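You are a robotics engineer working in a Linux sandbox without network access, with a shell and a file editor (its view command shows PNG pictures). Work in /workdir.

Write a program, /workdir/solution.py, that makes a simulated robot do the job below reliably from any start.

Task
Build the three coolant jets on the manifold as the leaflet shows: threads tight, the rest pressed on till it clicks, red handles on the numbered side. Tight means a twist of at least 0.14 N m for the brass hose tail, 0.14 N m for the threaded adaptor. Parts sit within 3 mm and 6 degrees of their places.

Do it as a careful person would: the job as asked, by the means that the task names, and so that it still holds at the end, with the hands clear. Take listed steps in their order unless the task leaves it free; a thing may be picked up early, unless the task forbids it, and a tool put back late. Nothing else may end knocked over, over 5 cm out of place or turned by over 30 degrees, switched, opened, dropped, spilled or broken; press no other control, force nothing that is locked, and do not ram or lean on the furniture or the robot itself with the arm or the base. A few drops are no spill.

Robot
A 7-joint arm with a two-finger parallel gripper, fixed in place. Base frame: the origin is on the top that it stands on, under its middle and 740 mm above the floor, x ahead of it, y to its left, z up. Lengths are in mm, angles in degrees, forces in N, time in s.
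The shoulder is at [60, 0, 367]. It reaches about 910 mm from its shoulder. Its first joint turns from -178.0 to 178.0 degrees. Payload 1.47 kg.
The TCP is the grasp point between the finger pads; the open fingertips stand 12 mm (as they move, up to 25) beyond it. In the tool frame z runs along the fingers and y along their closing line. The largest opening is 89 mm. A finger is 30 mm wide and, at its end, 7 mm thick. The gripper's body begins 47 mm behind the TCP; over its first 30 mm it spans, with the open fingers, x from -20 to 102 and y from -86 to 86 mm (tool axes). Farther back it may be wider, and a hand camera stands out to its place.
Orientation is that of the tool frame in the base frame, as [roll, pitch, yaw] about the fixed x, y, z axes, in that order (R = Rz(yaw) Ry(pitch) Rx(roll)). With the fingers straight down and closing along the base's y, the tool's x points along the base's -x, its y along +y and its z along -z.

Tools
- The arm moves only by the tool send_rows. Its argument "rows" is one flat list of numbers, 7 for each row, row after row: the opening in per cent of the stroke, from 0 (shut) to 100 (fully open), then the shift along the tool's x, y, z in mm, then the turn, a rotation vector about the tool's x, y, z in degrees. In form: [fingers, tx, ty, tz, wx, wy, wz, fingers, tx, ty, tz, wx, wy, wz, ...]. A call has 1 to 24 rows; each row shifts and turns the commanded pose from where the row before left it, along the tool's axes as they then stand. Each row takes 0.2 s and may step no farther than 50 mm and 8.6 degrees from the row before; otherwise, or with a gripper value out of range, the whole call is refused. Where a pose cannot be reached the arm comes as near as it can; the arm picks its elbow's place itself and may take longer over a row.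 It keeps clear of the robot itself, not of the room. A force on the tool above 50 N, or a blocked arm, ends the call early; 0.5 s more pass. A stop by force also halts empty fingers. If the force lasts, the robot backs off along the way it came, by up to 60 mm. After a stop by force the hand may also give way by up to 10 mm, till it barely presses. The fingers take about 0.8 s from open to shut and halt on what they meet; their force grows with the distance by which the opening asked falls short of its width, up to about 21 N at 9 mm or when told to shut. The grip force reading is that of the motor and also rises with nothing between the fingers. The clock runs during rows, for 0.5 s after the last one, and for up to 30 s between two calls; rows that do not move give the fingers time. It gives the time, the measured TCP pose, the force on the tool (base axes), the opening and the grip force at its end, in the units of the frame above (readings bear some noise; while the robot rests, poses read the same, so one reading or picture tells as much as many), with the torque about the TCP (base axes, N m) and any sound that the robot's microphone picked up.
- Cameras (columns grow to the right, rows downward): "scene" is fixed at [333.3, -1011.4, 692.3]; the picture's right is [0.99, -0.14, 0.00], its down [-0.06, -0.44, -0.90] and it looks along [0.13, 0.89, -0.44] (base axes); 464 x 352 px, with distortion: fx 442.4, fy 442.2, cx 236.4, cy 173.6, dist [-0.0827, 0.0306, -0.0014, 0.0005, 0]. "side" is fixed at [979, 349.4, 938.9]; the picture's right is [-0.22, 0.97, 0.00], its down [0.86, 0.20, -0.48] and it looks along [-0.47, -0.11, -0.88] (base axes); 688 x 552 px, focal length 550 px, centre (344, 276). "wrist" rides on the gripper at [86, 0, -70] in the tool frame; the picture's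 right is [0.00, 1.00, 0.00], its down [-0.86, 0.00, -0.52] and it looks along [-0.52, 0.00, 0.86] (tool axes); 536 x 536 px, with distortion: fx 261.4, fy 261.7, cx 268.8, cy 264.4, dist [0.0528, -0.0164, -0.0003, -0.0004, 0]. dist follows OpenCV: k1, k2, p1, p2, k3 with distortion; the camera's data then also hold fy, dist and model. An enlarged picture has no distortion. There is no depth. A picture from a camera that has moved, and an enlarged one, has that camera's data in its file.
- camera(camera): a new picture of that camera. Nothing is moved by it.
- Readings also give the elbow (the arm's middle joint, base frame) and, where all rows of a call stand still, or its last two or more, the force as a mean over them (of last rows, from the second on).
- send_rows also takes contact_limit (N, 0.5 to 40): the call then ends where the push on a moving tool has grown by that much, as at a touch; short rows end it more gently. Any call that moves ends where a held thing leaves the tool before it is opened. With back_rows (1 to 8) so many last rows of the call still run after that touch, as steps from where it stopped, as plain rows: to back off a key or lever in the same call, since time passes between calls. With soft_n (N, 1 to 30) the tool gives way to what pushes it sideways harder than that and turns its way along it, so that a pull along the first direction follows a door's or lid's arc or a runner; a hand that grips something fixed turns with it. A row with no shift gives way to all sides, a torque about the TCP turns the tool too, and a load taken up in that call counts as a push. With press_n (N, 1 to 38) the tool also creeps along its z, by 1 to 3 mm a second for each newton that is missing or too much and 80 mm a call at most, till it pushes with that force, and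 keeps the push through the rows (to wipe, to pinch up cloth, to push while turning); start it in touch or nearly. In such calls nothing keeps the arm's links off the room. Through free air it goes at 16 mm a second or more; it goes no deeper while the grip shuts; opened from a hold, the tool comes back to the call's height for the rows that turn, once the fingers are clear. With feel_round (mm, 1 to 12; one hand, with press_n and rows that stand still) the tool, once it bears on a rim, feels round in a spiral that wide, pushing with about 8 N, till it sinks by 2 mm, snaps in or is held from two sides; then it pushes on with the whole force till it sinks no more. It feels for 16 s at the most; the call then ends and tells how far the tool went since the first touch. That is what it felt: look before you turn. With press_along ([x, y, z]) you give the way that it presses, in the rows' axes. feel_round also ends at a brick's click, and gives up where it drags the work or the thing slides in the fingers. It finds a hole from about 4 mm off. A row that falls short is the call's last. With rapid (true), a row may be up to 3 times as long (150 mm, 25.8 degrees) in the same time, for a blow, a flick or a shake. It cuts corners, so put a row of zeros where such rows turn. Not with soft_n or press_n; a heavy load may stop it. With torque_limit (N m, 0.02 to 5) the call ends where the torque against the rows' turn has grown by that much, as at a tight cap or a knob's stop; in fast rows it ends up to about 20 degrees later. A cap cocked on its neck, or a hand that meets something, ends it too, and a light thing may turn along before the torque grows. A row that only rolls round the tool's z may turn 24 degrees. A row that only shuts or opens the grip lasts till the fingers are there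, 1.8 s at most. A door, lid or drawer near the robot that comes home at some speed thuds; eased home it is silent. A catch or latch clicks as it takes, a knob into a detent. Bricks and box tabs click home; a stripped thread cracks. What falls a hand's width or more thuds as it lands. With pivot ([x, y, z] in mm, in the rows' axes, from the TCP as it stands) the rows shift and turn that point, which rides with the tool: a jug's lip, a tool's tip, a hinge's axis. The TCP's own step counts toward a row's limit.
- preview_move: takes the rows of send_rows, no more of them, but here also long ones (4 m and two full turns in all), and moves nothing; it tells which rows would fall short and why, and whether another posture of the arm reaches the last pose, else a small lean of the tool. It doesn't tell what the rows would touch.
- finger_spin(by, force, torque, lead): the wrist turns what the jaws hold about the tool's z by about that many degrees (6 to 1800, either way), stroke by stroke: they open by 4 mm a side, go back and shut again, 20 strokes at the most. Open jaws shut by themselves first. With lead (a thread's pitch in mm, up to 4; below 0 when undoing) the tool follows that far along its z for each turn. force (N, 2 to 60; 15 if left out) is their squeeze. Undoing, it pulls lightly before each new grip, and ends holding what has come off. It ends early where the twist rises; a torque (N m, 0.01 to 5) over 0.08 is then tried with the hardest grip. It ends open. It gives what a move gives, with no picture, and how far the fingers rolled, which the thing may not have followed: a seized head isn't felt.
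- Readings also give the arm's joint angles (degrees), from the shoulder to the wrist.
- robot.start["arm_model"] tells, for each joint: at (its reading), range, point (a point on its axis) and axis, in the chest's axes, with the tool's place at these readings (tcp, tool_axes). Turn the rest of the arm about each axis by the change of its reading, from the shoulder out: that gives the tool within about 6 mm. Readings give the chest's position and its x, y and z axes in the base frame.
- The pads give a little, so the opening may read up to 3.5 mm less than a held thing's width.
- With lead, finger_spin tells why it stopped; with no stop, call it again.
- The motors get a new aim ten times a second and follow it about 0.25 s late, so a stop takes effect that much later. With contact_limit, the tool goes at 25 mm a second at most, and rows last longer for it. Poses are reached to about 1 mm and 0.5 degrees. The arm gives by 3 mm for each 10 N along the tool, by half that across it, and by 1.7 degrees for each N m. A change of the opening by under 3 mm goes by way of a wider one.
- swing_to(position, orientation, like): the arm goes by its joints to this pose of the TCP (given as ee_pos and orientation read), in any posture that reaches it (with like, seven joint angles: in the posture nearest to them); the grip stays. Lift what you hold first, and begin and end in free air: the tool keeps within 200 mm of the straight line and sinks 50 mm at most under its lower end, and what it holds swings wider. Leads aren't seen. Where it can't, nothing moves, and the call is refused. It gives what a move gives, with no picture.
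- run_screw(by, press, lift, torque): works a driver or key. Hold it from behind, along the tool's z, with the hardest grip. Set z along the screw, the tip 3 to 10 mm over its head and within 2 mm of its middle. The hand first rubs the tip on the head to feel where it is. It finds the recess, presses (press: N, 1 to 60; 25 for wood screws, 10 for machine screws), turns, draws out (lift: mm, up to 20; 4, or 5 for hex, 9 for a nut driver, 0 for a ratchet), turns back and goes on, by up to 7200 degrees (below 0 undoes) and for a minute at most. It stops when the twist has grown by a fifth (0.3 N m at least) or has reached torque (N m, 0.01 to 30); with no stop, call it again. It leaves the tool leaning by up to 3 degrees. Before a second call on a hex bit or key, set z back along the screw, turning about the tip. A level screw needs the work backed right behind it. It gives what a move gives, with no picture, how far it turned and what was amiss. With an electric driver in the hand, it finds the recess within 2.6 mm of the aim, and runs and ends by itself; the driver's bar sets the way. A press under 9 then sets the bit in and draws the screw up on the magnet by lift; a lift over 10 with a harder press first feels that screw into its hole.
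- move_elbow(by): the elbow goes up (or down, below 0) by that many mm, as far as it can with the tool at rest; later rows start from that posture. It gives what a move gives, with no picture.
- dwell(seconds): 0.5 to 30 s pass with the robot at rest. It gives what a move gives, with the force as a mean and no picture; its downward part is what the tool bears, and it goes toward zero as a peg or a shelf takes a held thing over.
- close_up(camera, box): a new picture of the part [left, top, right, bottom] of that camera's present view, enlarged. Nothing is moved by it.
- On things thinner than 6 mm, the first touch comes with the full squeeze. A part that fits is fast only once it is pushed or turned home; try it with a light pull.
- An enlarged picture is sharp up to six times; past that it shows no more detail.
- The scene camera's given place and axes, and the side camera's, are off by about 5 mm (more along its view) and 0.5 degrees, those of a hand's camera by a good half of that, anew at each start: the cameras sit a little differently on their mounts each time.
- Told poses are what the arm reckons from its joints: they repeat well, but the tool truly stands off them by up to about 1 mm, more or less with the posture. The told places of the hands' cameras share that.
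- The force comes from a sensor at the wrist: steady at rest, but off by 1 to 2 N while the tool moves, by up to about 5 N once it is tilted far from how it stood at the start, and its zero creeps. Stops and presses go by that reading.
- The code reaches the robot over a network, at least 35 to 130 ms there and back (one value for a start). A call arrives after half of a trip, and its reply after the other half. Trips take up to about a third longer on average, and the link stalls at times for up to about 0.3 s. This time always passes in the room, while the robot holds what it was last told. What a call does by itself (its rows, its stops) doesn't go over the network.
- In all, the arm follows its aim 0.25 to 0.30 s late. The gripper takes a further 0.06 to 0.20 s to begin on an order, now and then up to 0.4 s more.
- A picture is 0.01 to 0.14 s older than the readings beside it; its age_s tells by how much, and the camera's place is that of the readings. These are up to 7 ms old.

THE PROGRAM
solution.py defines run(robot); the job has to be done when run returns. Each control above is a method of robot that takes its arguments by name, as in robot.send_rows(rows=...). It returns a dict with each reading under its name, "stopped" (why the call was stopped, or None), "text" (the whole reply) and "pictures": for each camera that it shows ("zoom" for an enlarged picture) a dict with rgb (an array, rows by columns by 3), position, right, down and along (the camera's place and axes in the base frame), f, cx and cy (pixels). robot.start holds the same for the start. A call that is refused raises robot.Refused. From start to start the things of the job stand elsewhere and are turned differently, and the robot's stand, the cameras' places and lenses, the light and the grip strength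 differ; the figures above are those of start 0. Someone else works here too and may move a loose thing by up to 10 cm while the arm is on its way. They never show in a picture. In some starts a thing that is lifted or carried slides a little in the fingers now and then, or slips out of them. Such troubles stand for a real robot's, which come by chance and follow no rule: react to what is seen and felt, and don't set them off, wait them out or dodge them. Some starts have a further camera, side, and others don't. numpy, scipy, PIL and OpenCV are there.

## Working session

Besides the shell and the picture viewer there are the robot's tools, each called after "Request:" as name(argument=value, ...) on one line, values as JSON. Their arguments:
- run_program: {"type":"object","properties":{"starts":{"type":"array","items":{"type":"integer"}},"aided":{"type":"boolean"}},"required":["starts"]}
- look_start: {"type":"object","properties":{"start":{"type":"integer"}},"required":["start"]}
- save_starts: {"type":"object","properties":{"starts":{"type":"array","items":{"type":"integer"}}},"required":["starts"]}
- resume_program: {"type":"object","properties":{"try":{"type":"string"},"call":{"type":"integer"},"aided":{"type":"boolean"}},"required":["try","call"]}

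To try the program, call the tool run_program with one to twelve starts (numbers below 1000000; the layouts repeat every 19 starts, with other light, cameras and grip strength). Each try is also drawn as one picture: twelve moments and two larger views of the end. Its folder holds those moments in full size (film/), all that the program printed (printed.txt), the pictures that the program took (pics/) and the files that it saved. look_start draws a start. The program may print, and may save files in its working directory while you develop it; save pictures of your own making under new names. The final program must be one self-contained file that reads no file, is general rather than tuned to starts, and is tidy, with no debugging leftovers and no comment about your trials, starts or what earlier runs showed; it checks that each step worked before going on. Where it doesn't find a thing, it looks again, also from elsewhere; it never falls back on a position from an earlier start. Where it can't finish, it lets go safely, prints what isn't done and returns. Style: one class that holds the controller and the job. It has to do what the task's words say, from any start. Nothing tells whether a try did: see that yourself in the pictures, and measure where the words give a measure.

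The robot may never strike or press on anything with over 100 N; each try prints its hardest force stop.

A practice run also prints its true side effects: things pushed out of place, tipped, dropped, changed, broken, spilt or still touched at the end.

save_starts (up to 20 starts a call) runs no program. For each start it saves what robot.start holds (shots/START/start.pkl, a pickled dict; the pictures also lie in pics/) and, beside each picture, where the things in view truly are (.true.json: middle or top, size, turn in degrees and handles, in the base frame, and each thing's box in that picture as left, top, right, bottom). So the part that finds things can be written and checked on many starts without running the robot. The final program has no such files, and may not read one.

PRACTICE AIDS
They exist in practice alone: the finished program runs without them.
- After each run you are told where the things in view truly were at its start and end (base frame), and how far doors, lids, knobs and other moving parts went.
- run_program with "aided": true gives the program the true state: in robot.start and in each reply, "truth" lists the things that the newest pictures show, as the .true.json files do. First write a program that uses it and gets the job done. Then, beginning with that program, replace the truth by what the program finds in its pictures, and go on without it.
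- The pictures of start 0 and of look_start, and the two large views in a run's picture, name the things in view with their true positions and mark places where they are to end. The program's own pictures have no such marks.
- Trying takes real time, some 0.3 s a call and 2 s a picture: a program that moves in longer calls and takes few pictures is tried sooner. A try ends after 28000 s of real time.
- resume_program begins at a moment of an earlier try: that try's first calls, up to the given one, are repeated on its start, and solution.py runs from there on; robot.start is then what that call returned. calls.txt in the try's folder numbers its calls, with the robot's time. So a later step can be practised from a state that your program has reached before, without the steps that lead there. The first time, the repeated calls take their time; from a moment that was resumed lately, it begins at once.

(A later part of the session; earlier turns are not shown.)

View /workdir/m1.png

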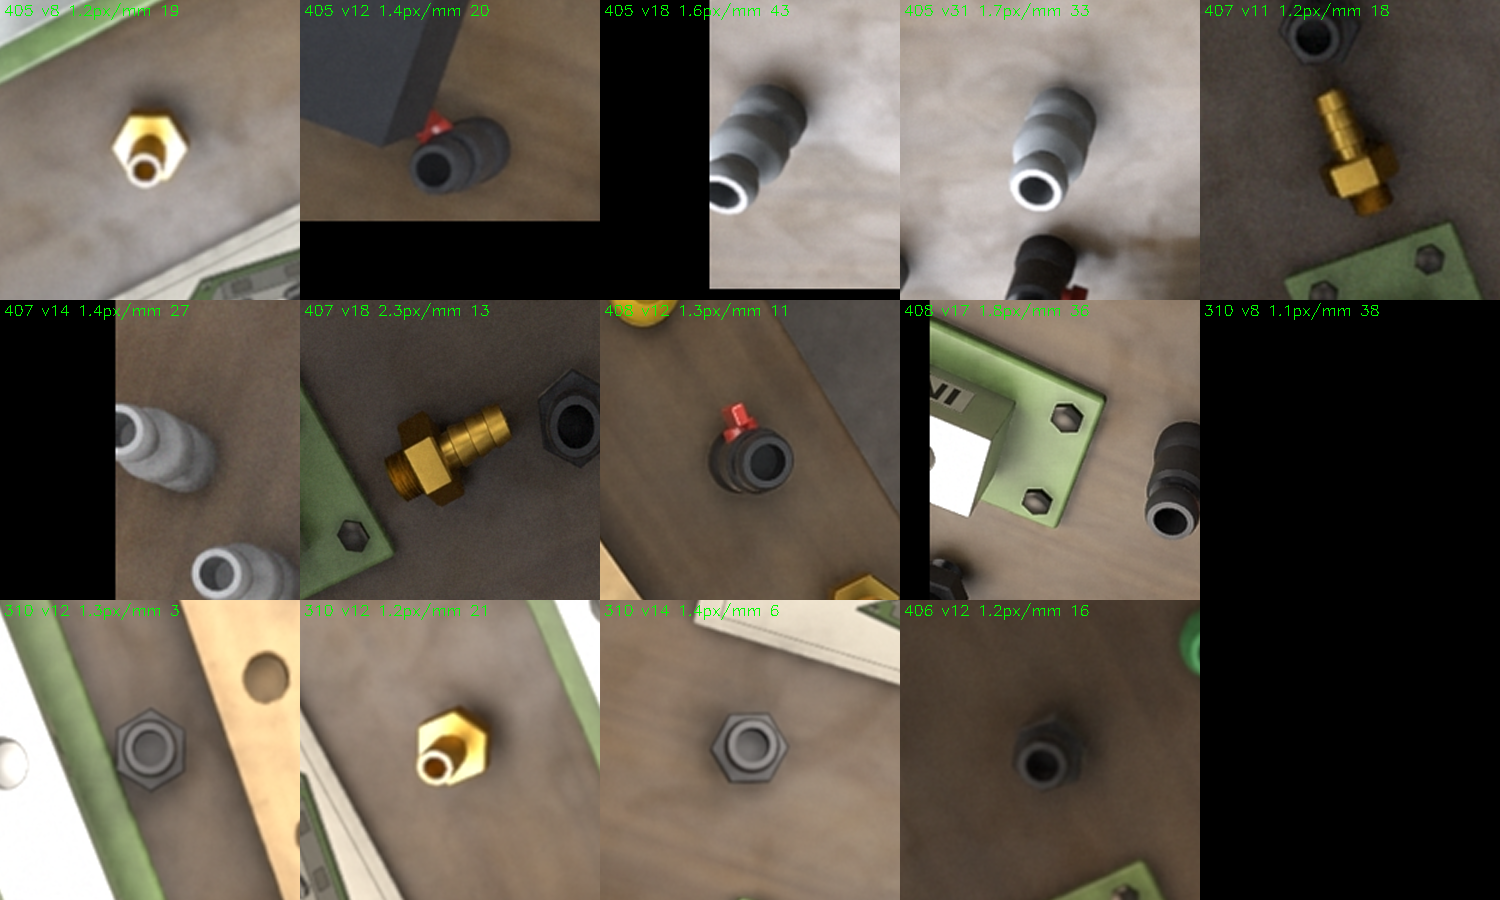

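```bash
cd /workdir; ls; ls dev; wc -l dev/src/*.py; cmp solution.py dev/pure_v2.py && echo same_as_v2
```

```text
__pycache__
dev
m1.png
m2.png
m3.png
pics
runs
shots
solution.py
start0
__pycache__
build.sh
coarse.py
core.py
lib.py
log.txt
m1.png
man0.pkl
man0.py
mans.pkl
mc.py
mock.py
mont.py
ov.py
ov0.png
ov1.png
ov2.png
ov2.py
ov3.py
pm.py
pure_v1.py
pure_v2.py
pv.py
rect.py
slips.py
sol_dev.py
sol_inj.py
sol_inj2.py
sol_t303.py
src
sum.sh
t300.py
t_126.py
t_211.py
t_a.py
t_b.py
t_c.py
t_carry.py
t_crop.py
t_d.py
t_e.py
t_f.py
t_g.py
t_h.py
t_held.py
t_i.py
t_j.py
t_k.py
t_l.py
t_m.py
t_n.py
t_o.py
t_outline.py
t_p.py
t_ped.py
t_ped2.py
t_q.py
t_r.py
t_s.py
t_sw.py
t_v.py
t_w.py
t_x.py
t_y.py
t_z.py
tl.py
wrap.py
xp.py
   98 dev/src/10_head.py
  122 dev/src/20_shapes.py
  184 dev/src/30_vision.py
  167 dev/src/35_parts.py
  235 dev/src/40_arm.py
  364 dev/src/50_control.py
  116 dev/src/60_survey.py
  132 dev/src/65_map.py
  576 dev/src/70_job.py
    3 dev/src/99_run.py
 1997 total
same_as_v2
```

```bash
cd /workdir/dev; cat src/10_head.py src/20_shapes.py
```

```text
"""Builds three coolant jets on a manifold. Lengths are in mm, angles in degrees.

A tool pose is (x, y, z, yaw, tilt): the closing line stays level, the hand camera looks toward
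yaw, and a positive tilt raises the camera's side of the hand. A thing's pose is the place of its
foot and a rotation whose z runs from the foot to the top.
"""
import re
from itertools import chain, islice, product
from types import SimpleNamespace as Record

import cv2
import numpy as np
from scipy.optimize import least_squares
from scipy.spatial import ConvexHull
from scipy.spatial.transform import Rotation

UP = np.array([0.0, 0.0, 1.0])
FINGERS_DOWN = np.diag([-1.0, 1.0, -1.0])
STROKE = 89.0
FINGERTIP = 24.8
PORT_PITCH = 70.0
BLOCK_TOP = 36.0
PLATE_TOP = 6.0
STRIP_TOP = 12.0
ARM_RADIUS = 42.0
ARM_ROOM = 14.0
ELBOW_ROOM = 160.0
MOST_BEND = 174.0
LEAST_TILT, MOST_TILT = -42.0, 66.0
LYING_LEAN = 97.0
TRAVEL_FLOOR = 62.0
THREAD_FREE = 6.0
THREAD_DEPTH = 10.0
THREAD_LEAD = 1.33
THREAD_TURN = 1080.0
TIGHT = 0.21
SPIN_STROKE = 120.0
SNAP_DEPTH = 11.5
CLEARANCE = 22.0
JOINT = 6.2


class Setback(Exception):
    """A step did not go as planned and has to be taken again."""


# Geometry

def turn(axis, angle):
    """Rotation matrices about a coordinate axis (0, 1 or 2) for one angle or an array of them."""
    angle = np.radians(angle)
    i, j = (axis + 1) % 3, (axis + 2) % 3
    matrix = np.zeros(np.shape(angle) + (3, 3))
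    matrix[..., axis, axis] = 1
    matrix[..., i, i] = matrix[..., j, j] = np.cos(angle)
    matrix[..., j, i] = np.sin(angle)
    matrix[..., i, j] = -np.sin(angle)
    return matrix


def rotvec(vector):
    return Rotation.from_rotvec(vector, degrees=True).as_matrix()


def wrap(angle, period=360.0):
    return (angle + period / 2) % period - period / 2


def heading(vector):
    return np.degrees(np.arctan2(vector[..., 1], vector[..., 0]))


def level(angle):
    """The level unit vector with this heading."""
    return turn(2, angle)[..., 0]


def length(vector):
    return np.linalg.norm(vector, axis=-1)


def unit(vector):
    return vector / np.maximum(length(vector), 1e-9)[..., None]


def tool_axes(pose):
    pose = np.asarray(pose, float)
    return turn(2, pose[..., 3]) @ FINGERS_DOWN @ turn(1, pose[..., 4])


def raised(pose, by):
    return pose + np.array([0, 0, by, 0, 0])


def unwound(pose, near):
    """The pose with its yaw counted from that of another."""
    return np.r_[pose[:3], near[3] + wrap(pose[3] - near[3]), pose[4]]


# Shapes: a turned profile of (z, radius), prisms of (corners, z from, z to), rings of (x, z, radius)

def ball(centre):
    return [(centre + z, np.sqrt(9.75 ** 2 - z * z)) for z in (-6.5, -4.6, -2.4, 0, 2, 3.8, 5.3)]


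def socket(z):
    return [(z, 12.2), (z + 1.5, 12.75), (z + 9, 12.75), (z + 13, 11.3), (z + 17.7, 7.3)]


def oblong(half_x, half_y, y=0.0):
    return np.array([[half_x, y - half_y], [half_x, y + half_y], [-half_x, y + half_y], [-half_x, y - half_y]])


def shape(profile=(), prisms=(), rings=(), **facts):
    profile = np.array(profile, float).reshape(-1, 2)
    return Record(profile=profile, prisms=prisms, rings=rings, **facts)


def part_shape(name, colour, profile, bore, prisms=(), **facts):
    height, rim = profile[-1]
    return shape(profile, prisms, [(0, height, rim), (0, height, bore)], name=name, colour=colour,
                 height=height, **facts)


HEXAGON = level(30.0 + 60 * np.arange(6))[:, :2] * 12.5 / np.cos(np.pi / 6)
THREAD = [(0, 7.3), (1, 7.8), (10, 7.8)]
BARBS = [(21, 5.6), (25.9, 5.6), (26, 6.6), (33, 5.6), (33.1, 6.6), (40, 5.6), (40.1, 6.6), (46.6, 5.6)]

# A part's grip is the height of the fingertips over its foot, its lean one from which it rights itself.
TAIL = part_shape("brass hose tail", "yellow", THREAD + BARBS, 4.3, [(HEXAGON, 10, 21)],
                  symmetry=60, grip=12, lean=8)
ADAPTOR = part_shape("threaded adaptor", "black", THREAD + [(21, 7.3)] + ball(31.2), 6, [(HEXAGON, 10, 21)],
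                     symmetry=60, grip=12, lean=8)
VALVE = part_shape("coolant valve", "black",
                   socket(0)[:-1] + [(14, 11.4), (32.5, 11.4), (34.5, 9.8), (34.6, 7.3)] + ball(45.2), 6,
                   [(oblong(2.5, 3.6, -16.9), 14.5, 35.5)], symmetry=360, grip=16, lean=12)
GREY = part_shape("long grey hose piece", "grey", socket(0) + [(20.4, 8.5)] + socket(20.5) + ball(47.2), 6,
                  symmetry=0, grip=19, lean=12)
GREEN = part_shape("short green hose piece", "green", socket(0) + ball(26.7), 6, symmetry=0, grip=2, lean=24)
NOZZLE = part_shape("yellow nozzle", "yellow", socket(0) + [(38, 4.2)], 2.9, symmetry=0, grip=2, lean=30)
STEPS = [(TAIL, [0])] + [(form, [1, 2, 3]) for form in (ADAPTOR, VALVE, GREY, GREEN, NOZZLE)]

MANIFOLD = shape(prisms=[(oblong(159.5, 34.2), 0, PLATE_TOP), (oblong(129.5, 18.7), PLATE_TOP, BLOCK_TOP)],
                 rings=[(PORT_PITCH * (i - 1.5), BLOCK_TOP, 9.0) for i in range(4)])
PORT = shape(rings=[(0, 0, 9.0)])
STRIP = shape(prisms=[(oblong(112.5, 20), 0, STRIP_TOP)],
              rings=[(57.5 * (i - 1.5), STRIP_TOP, 8.7) for i in range(4)])
LEAFLET = shape(prisms=[(oblong(210.5, 151, 151), -0.3, 0)], lean=60.0)


def threaded(form):
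    return form.symmetry == 60


def inside(form, points):
    """Which points, in the shape's own frame, lie within it."""
    z = points[..., 2]
    hit = np.zeros(z.shape, bool)
    if len(form.profile):
        radius = np.interp(z, *form.profile.T, left=0, right=0)
        hit |= length(points[..., :2]) < radius - 0.15
    for corners, low, high in form.prisms:
        sides = unit(np.roll(corners, -1, 0) - corners)
        normals = np.c_[sides[:, 1], -sides[:, 0]]
        within = (points[..., :2] @ normals.T < (corners * normals).sum(1) - 0.15).all(-1)
        hit |= within & (z > low + 0.15) & (z < high - 0.15)
    return hit


def outline(form, eye, spacing):
    """Points and tangents of the edges that show from eye, all in the shape's own frame."""
    points, tangents = [], []

    def circle(x, z, radius):
        way = level(np.linspace(0, 360, max(16, int(2 * np.pi * radius / min(spacing, 2))), endpoint=False))
        return way * radius + [x, 0, z], np.cross(UP, way) * 2 * np.pi * radius / len(way), way

    def line(a, b):
        count = max(1, int(round(length(b - a) / spacing)))
        points.append(a + np.outer((np.arange(count) + 0.5) / count, b - a))
        tangents.append(np.tile((b - a) / count, (count, 1)))

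    for x, z, radius in form.rings:
        if eye[2] > z:
            rim, along, _ = circle(x, z, radius)
            points.append(rim)
            tangents.append(along)
    if len(form.profile):
        steps = np.diff(np.vstack([[0, 0], form.profile, [form.height, 0]]), axis=0)
        for i, (z, radius) in enumerate(form.profile):
            (dz0, dr0), (dz1, dr1) = steps[i], steps[i + 1]
            faint = np.hypot(dz0, dr0) < 1.05
            if dr0 * dz1 > dr1 * dz0 and not faint and not (dz1 == 0 and eye[2] > z):
                rim, along, way = circle(0, z, radius)
                below = ((way * dz0 - UP * dr0) * (eye - rim)).sum(1) > 0
                above = ((way * dz1 - UP * dr1) * (eye - rim)).sum(1) > 0
                keep = (below != above) | (below & above & (i == 0))
                points.append(rim[keep])
                tangents.append(along[keep])
            if dz1 > 0.5:
                cosine = (radius - dr1 / dz1 * (z - eye[2])) / max(length(eye[:2]), 1e-6)
                for side in (1, -1) if abs(cosine) < 1 else ():
                    way = level(heading(eye) + side * np.degrees(np.arccos(cosine)))
                    line(way * radius + UP * z, way * (radius + dr1) + UP * (z + dz1))
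    for corners, low, high in form.prisms:
        corners = np.c_[corners, np.zeros(len(corners))]
        following = np.roll(corners, -1, 0)
        facing = (np.cross(following - corners, UP) * (eye - corners)).sum(1) > 0
        for i, (a, b) in enumerate(zip(corners, following)):
            if facing[i] or eye[2] > high:
                line(a + UP * high, b + UP * high)
            if facing[i] or eye[2] < low:
                line(a + UP * low, b + UP * low)
            if facing[i] != facing[i - 1]:
                line(a + UP * low, a + UP * high)
    points, tangents = np.vstack(points), np.vstack(tangents)
    rays = points[:, None] + unit(eye - points)[:, None] * np.arange(0.8, 50, 1.5)[:, None]
    shown = ~inside(form, rays).any(1)
    return points[shown], tangents[shown]
```

```bash
cd /workdir/dev; cat src/35_parts.py src/65_map.py
```

```text
# Parts in pictures

def surface(form):
    """Points round a shape, in its own frame: one convex group for each stretch of it."""
    rims = [level(np.arange(0, 360, 22.5)) * radius + UP * z for z, radius in form.profile]
    groups = [np.vstack(pair) for pair in zip(rims, rims[1:])]
    return groups + [np.vstack([np.c_[corners, np.full(len(corners), z)] for z in ends])
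                     for corners, *ends in form.prisms]


def points_of(thing):
    return np.vstack(surface(thing.form)) @ thing.axes.T + thing.foot


def middle_of(thing):
    return thing.foot + thing.axes[:, 2] * thing.form.height / 2


def lean_of(thing):
    return np.degrees(np.arccos(np.clip(thing.axes[2, 2], -1, 1)))


def standing(thing):
    return lean_of(thing) < 18


def core_of(thing):
    return thing.foot + np.outer(np.linspace(0.2, 0.8, 5) * thing.form.height, thing.axes[:, 2])


def apart(part, others):
    """Whether a part has a place of its own beside others."""
    return all(length(middle_of(part) - middle_of(other)) > 20
               and length(core_of(part)[:, None] - core_of(other)).min() > 12 for other in others)


def covered(view, groups):
    """The pixels that convex groups of points cover."""
    mask = np.zeros(view.rgb.shape[:2], np.uint8)
    for points in groups:
        points = points[(points - view.eye) @ view.axes[:, 2] > 15]
        if len(points) > 2:
            cv2.fillConvexPoly(mask, cv2.convexHull(project(view, points).round().astype(np.int32)), 1)
    return mask


def silhouette(view, thing):
    return covered(view, [points @ thing.axes.T + thing.foot for points in surface(thing.form)])


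def overlooks(view, places):
    """Which places lie ahead of a camera, and steeply enough under it to tell how a part sits there."""
    rays = unit(places - view.eye)
    return (rays @ view.axes[:, 2] > 0) & (rays[..., 2] < -0.29)


def wholly_shown(view, thing):
    return overlooks(view, middle_of(thing)) and in_sight(view, project(view, points_of(thing))).mean() > 0.85


def widened(mask, pixels):
    size = 2 * max(1, int(round(abs(pixels)))) + 1
    kernel = cv2.getStructuringElement(cv2.MORPH_ELLIPSE, (size, size))
    return (cv2.dilate if pixels > 0 else cv2.erode)(mask, kernel)


def yellowness(rgb):
    tones = tone(rgb)
    return tones[..., :2].mean(-1) - tones[..., 2]


def redness(rgb):
    tones = tone(rgb)
    return tones[..., 0] - 1.5 * tones[..., 1] + 0.5 * tones[..., 2]


def judge(view, thing):
    """A fit's score, lessened as far as the picture lacks the thing's colour at its place."""
    scale = scale_at(view, thing.foot)
    mask = silhouette(view, thing)
    body = view.rgb[widened(mask, -scale) * view.free > 0]
    around = view.rgb[(widened(mask, 12 * scale) - widened(mask, 3 * scale)) * view.free > 0]
    if len(body) < 20 or len(around) < 20:
        return 0.0
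    yellow, green = np.median(yellowness(body)), np.median(greenness(body))
    light = np.median(tone(body).mean(1)) - np.median(tone(around).mean(1))
    plain = yellow < 0.4 and abs(green) < 0.17
    share = {"yellow": yellow > 0.6, "green": green > 0.22 and yellow < 0.5,
             "grey": plain * (light + 0.68) / 0.3, "black": plain * -light / 0.2}[thing.form.colour]
    return thing.score * float(np.clip(share, 0, 1))


def busy_spots(view, scale, hidden):
    """Pixels round which edges run in all directions, as they do on a small part, the busiest first."""
    busy = 0
    for size in (scale, 1.6 * scale):
        field = gradients(view, 0.6 * size).field * (1 - hidden)[..., None]
        busy = np.maximum(busy, cv2.GaussianBlur(length(field), (0, 0), 6 * size)
                          - length(cv2.GaussianBlur(field, (0, 0), 6 * size)))
    peaks = (busy == cv2.dilate(busy, np.ones((int(10 * scale) * 2 + 1,) * 2))) & (busy > 0.2)
    return np.argwhere(peaks)[np.argsort(-busy[peaks])][:, ::-1].astype(float)


def likely_shapes(view, pixel, scale):
    """The shapes whose colour shows round a pixel."""
    mask = cv2.circle(np.zeros(view.rgb.shape[:2], np.uint8), pixel.astype(int).tolist(), int(13 * scale), 1, -1)
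    patch = view.rgb[mask > 0]
    yellow = yellowness(patch) > 0.75
    green = (greenness(patch) > 0.27) & ~yellow
    shapes = [TAIL, NOZZLE] * bool(yellow.mean() > 0.15) + [GREEN] * bool(green.mean() > 0.15)
    return shapes + [ADAPTOR, VALVE, GREY] * bool((yellow | green).mean() < 0.4)


def turn_handle(view, valve):
    """Turns a valve about its axis till its handle covers the red in the picture; tells how well it does."""
    red = np.clip((redness(view.rgb) - 0.35) * 4, 0, 1) * view.free
    *body, handle = surface(VALVE)
    hull = covered(view, [points @ valve.axes.T + valve.foot for points in body])
    reach = covered(view, [np.vstack([handle @ (valve.axes @ turn(2, by)).T for by in range(0, 360, 30)]) + valve.foot])
    red = red * widened(reach, 2)
    options = []
    for by in range(0, 360, 8):
        axes = valve.axes @ turn(2, by)
        mask = covered(view, [handle @ axes.T + valve.foot]) * view.free
        if (view.eye - middle_of(valve)) @ axes[:, 1] > 0:
            mask = mask * (1 - hull)
        options.append(((red * mask).sum() / (np.maximum(red, mask).sum() + 10), axes))
    overlap, valve.axes = max(options, key=lambda option: option[0])
    return overlap


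def fit_standing(view, form, foot, reach):
    """The best fit of a part that stands upright near a place."""
    yaws = range(0, 60, 15) if threaded(form) else [0]
    fit = seek(view, form, [(foot, turn(2, yaw)) for yaw in yaws], reach, grain=0.7)[0]
    fit = refine(view, form, fit.foot, fit.axes, np.eye(3)[:2], [UP] * threaded(form), reaches=(2, 1))
    if form is VALVE:
        turn_handle(view, fit)
    return refine(view, form, fit.foot, fit.axes, np.eye(3)[:2], [UP] * bool(form.symmetry), reaches=(1.2, 0.7, 0.5))


def fit_lying(view, form, middle, reach):
    """The best fit of a part that lies on its side near a place of the surface under it, or is propped up there."""
    def resting(fit):
        lowest = (np.vstack(surface(form)[:len(form.profile)]) @ fit.axes[2]).min() + fit.foot[2]
        at = middle_of(fit)
        fit.foot = fit.foot + on_plane(view, project(view, at), at[2] - lowest + middle[2]) - at
        return fit

    def lying(at, yaw, lean, roll):
        axes = turn(2, yaw) @ turn(1, lean) @ turn(2, roll)
        return resting(Record(form=form, foot=at - axes[:, 2] * form.height / 2, axes=axes)).foot, axes

    poses = [lying(middle + UP * 12, yaw, LYING_LEAN, 30) for yaw in range(0, 360, 15)]
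    fits = []
    for rough in seek(view, form, poses, reach, spacing=2, grain=0.9, keep=3):
        poses = [lying(middle_of(rough), heading(rough.axes[:, 2]) + by, lean, roll) for by in (-6, 6)
                 for lean in (LYING_LEAN, 78, 60, 115) for roll in (30, 0)[:1 + threaded(form)]]
        fit = seek(view, form, poses, 6, spacing=2, grain=0.7)[0]
        for reaches in ((2.5, 1.5), (1.2, 0.8), (0.7, 0.5)):
            turns = [UP, unit(np.cross(UP, fit.axes[:, 2]))] + [fit.axes[:, 2]] * bool(form.symmetry)
            fit = resting(refine(view, form, fit.foot, fit.axes, np.eye(3)[:2], turns, reaches=reaches))
            if form is VALVE and reaches[0] > 2:
                turn_handle(view, fit)
        fits.append(fit)
    return max(fits, key=lambda fit: fit.score)

    # Keeping track of the loose parts

    def on_manifold(self, place):
        """A place in the manifold's own frame."""
        return (place - self.manifold.foot) @ self.manifold.axes

    def ground(self, places, margin=0.0):
        """The height of what lies under places, with the manifold and the strip taken wider by a margin."""
        heights = np.zeros(np.shape(places)[:-1])
        for thing in filter(None, (self.manifold, self.strip)):
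            own = (places - thing.foot) @ thing.axes
            for corners, _, high in thing.form.prisms:
                heights = np.maximum(heights, high * (abs(own[..., :2]) < corners.max(0) + margin).all(-1))
        return heights

    def rests(self, part):
        """Whether a part neither floats over what lies under it nor sinks into it."""
        points = points_of(part)
        borne = part.foot[None] if standing(part) else points
        return (borne[:, 2] - self.ground(borne, 3)).min() < 3 and (points[:, 2] - self.ground(points, -3)).min() > -3

    def identify(self, view, pixel, expected=None):
        """The part that shows at a pixel, standing or lying, if there is one; an expected shape may show faintly."""
        place = on_plane(view, pixel, 24.0)
        forms = likely_shapes(view, pixel, scale_at(view, place))
        heights = np.unique(self.ground(place + level(np.arange(0, 360, 30)) * np.array([0, 9, 18])[:, None, None]))
        best = Record(form=PORT, score=0.0)
        for fitter, rise, sure in ((fit_standing, 24.0, 0.7), (fit_lying, 12.0, 1.0)):
            for form in forms:
                for z in heights:
                    fit = fitter(view, form, on_plane(view, pixel, z + rise) - UP * rise, 15)
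                    if fit.score > best.score:
                        fit.score = judge(view, fit) * (1.0 if self.rests(fit) else 0.75)
                        best = max(best, fit, key=lambda each: each.score)
            if best.score > sure:
                break
        return best if best.score > (0.38 if best.form is expected else 0.5) and wholly_shown(view, best) else None

    def parts_in(self, view, known=()):
        """The loose parts that a view shows, other than the known ones."""
        plate = self.fixtures[0]
        known = [*known, *self.built]
        hidden = covered(view, [corners_of(body) for body in STAND + self.fixtures if body is not plate])
        for part in known:
            hidden |= silhouette(view, part)
        scale = scale_at(view, on_plane(view, np.array(hidden.shape[::-1]) / 2, 20.0))
        hidden = widened(hidden | (view.free < 1), 2 * scale)
        parts = []
        for pixel in busy_spots(view, scale, hidden):
            along, across, _ = self.on_manifold(on_plane(view, pixel, 24.0))
            if hidden[int(pixel[1]), int(pixel[0])] > 1 or abs(along) > 560 or not -240 < across < 400:
                continue
            part = self.identify(view, pixel)
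            if part and apart(part, parts + known):
                parts.append(part)
                hidden[widened(silhouette(view, part), 3 * scale) > 0] = 2
        return parts

    def sees(self, view, places):
        """Which places on the bench a view shows so well that a part there would be found."""
        around = np.array([[18, 0, 0], [-18, 0, 0], [0, 18, 0], [0, -18, 0], [0, 0, 52]])
        shown = in_sight(view, project(view, places[:, None] + around)).all(1) & overlooks(view, places + UP * 30)
        return shown & ~blocked(view.eye, places + UP * 12, self.screens)

    def notice(self, view):
        """Brings what is known of the loose parts up to date with a view."""
        held = [self.in_world(self.held, view)] if self.held else []
        kept, confirmed = [], []
        for part in self.loose:
            if wholly_shown(view, part):
                fit = fit_standing(view, part.form, part.foot, 6) if standing(part) else None
                if fit is None or judge(view, fit) < 0.68 or not self.rests(fit):
                    fit = self.identify(view, project(view, middle_of(part)), part.form)
                if fit and apart(fit, confirmed + held + self.built):
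                    confirmed.append(fit)
                    continue
            kept.append(part)
        cut_off = [part for part in kept if not wholly_shown(view, part)]
        found = confirmed + self.parts_in(view, confirmed + held + cut_off)
        for part in kept:
            if apart(part, found) and not self.sees(view, (middle_of(part) * [1, 1, 0])[None])[0]:
                found.append(part)
        self.loose = found

    def lacking(self):
        """The shapes of which fewer parts are known than the job needs."""
        known = self.loose + self.built + [self.held] * bool(self.held)
        return [form for form, ports in STEPS if sum(part.form is form for part in known) < len(ports)]

    def search(self, near):
        """Looks over the bench, from a place outward, till no part is lacking or all has been seen twice."""
        cells = np.stack(np.meshgrid(np.arange(-500, 501, 25), np.arange(-200, 301, 25), 0), -1).reshape(-1, 3)
        cells = cells @ self.manifold.axes.T + self.manifold.foot
        column = cells[:, None] + UP * np.array([[20], [45], [70]])
        cells = cells[(distances(column, STAND + self.fixtures).min(1) > 10) & (self.radius(cells) < 900)]
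        for half, distance, tilts in ((190, 400, (13, 0, 28, -15, -28, 45)), (130, 300, (-10, 30, 13, -28, 45))):
            unseen = cells
            while self.lacking() and len(unseen):
                crowd = (length(cells[:, None] - unseen) < half * 0.9).sum(1)
                target = cells[np.argmax(crowd * np.exp(-length(cells - near) / 500))]
                self.untwist()
                view = self.look(target + UP * 15, half, distance, tilts=tilts)
                left = unseen
                if view:
                    self.notice(view)
                    left = unseen[~self.sees(view, unseen)]
                if len(left) == len(unseen):
                    hard = unseen[length(unseen - target).argmin()]
                    view = self.look(hard + UP * 15, 100, 280, tilts=tilts)
                    if view:
                        self.notice(view)
                    left = unseen[length(unseen - hard) > 70]
                unseen = left

    def footprint(self):
        """The edges of the area that what stands on the bench shows to be bench."""
        stood = [points_of(thing) for thing in (self.manifold, self.strip, self.leaflet, *self.loose) if thing]
        stood = np.vstack(stood + [corners_of(STAND[1])])
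        return ConvexHull(stood[stood[:, 2] < 20, :2]).equations

    def survey(self):
        """Finds the fixed things and the parts; tells whether the manifold is among them."""
        for _ in range(3):
            try:
                if self.bounds or self.find_fixtures():
                    self.search(self.manifold.foot)
                    self.bench = self.footprint()
                    return True
            except Setback as setback:
                print(f"Looking again, as {setback.args[0]}.")
        return False
```

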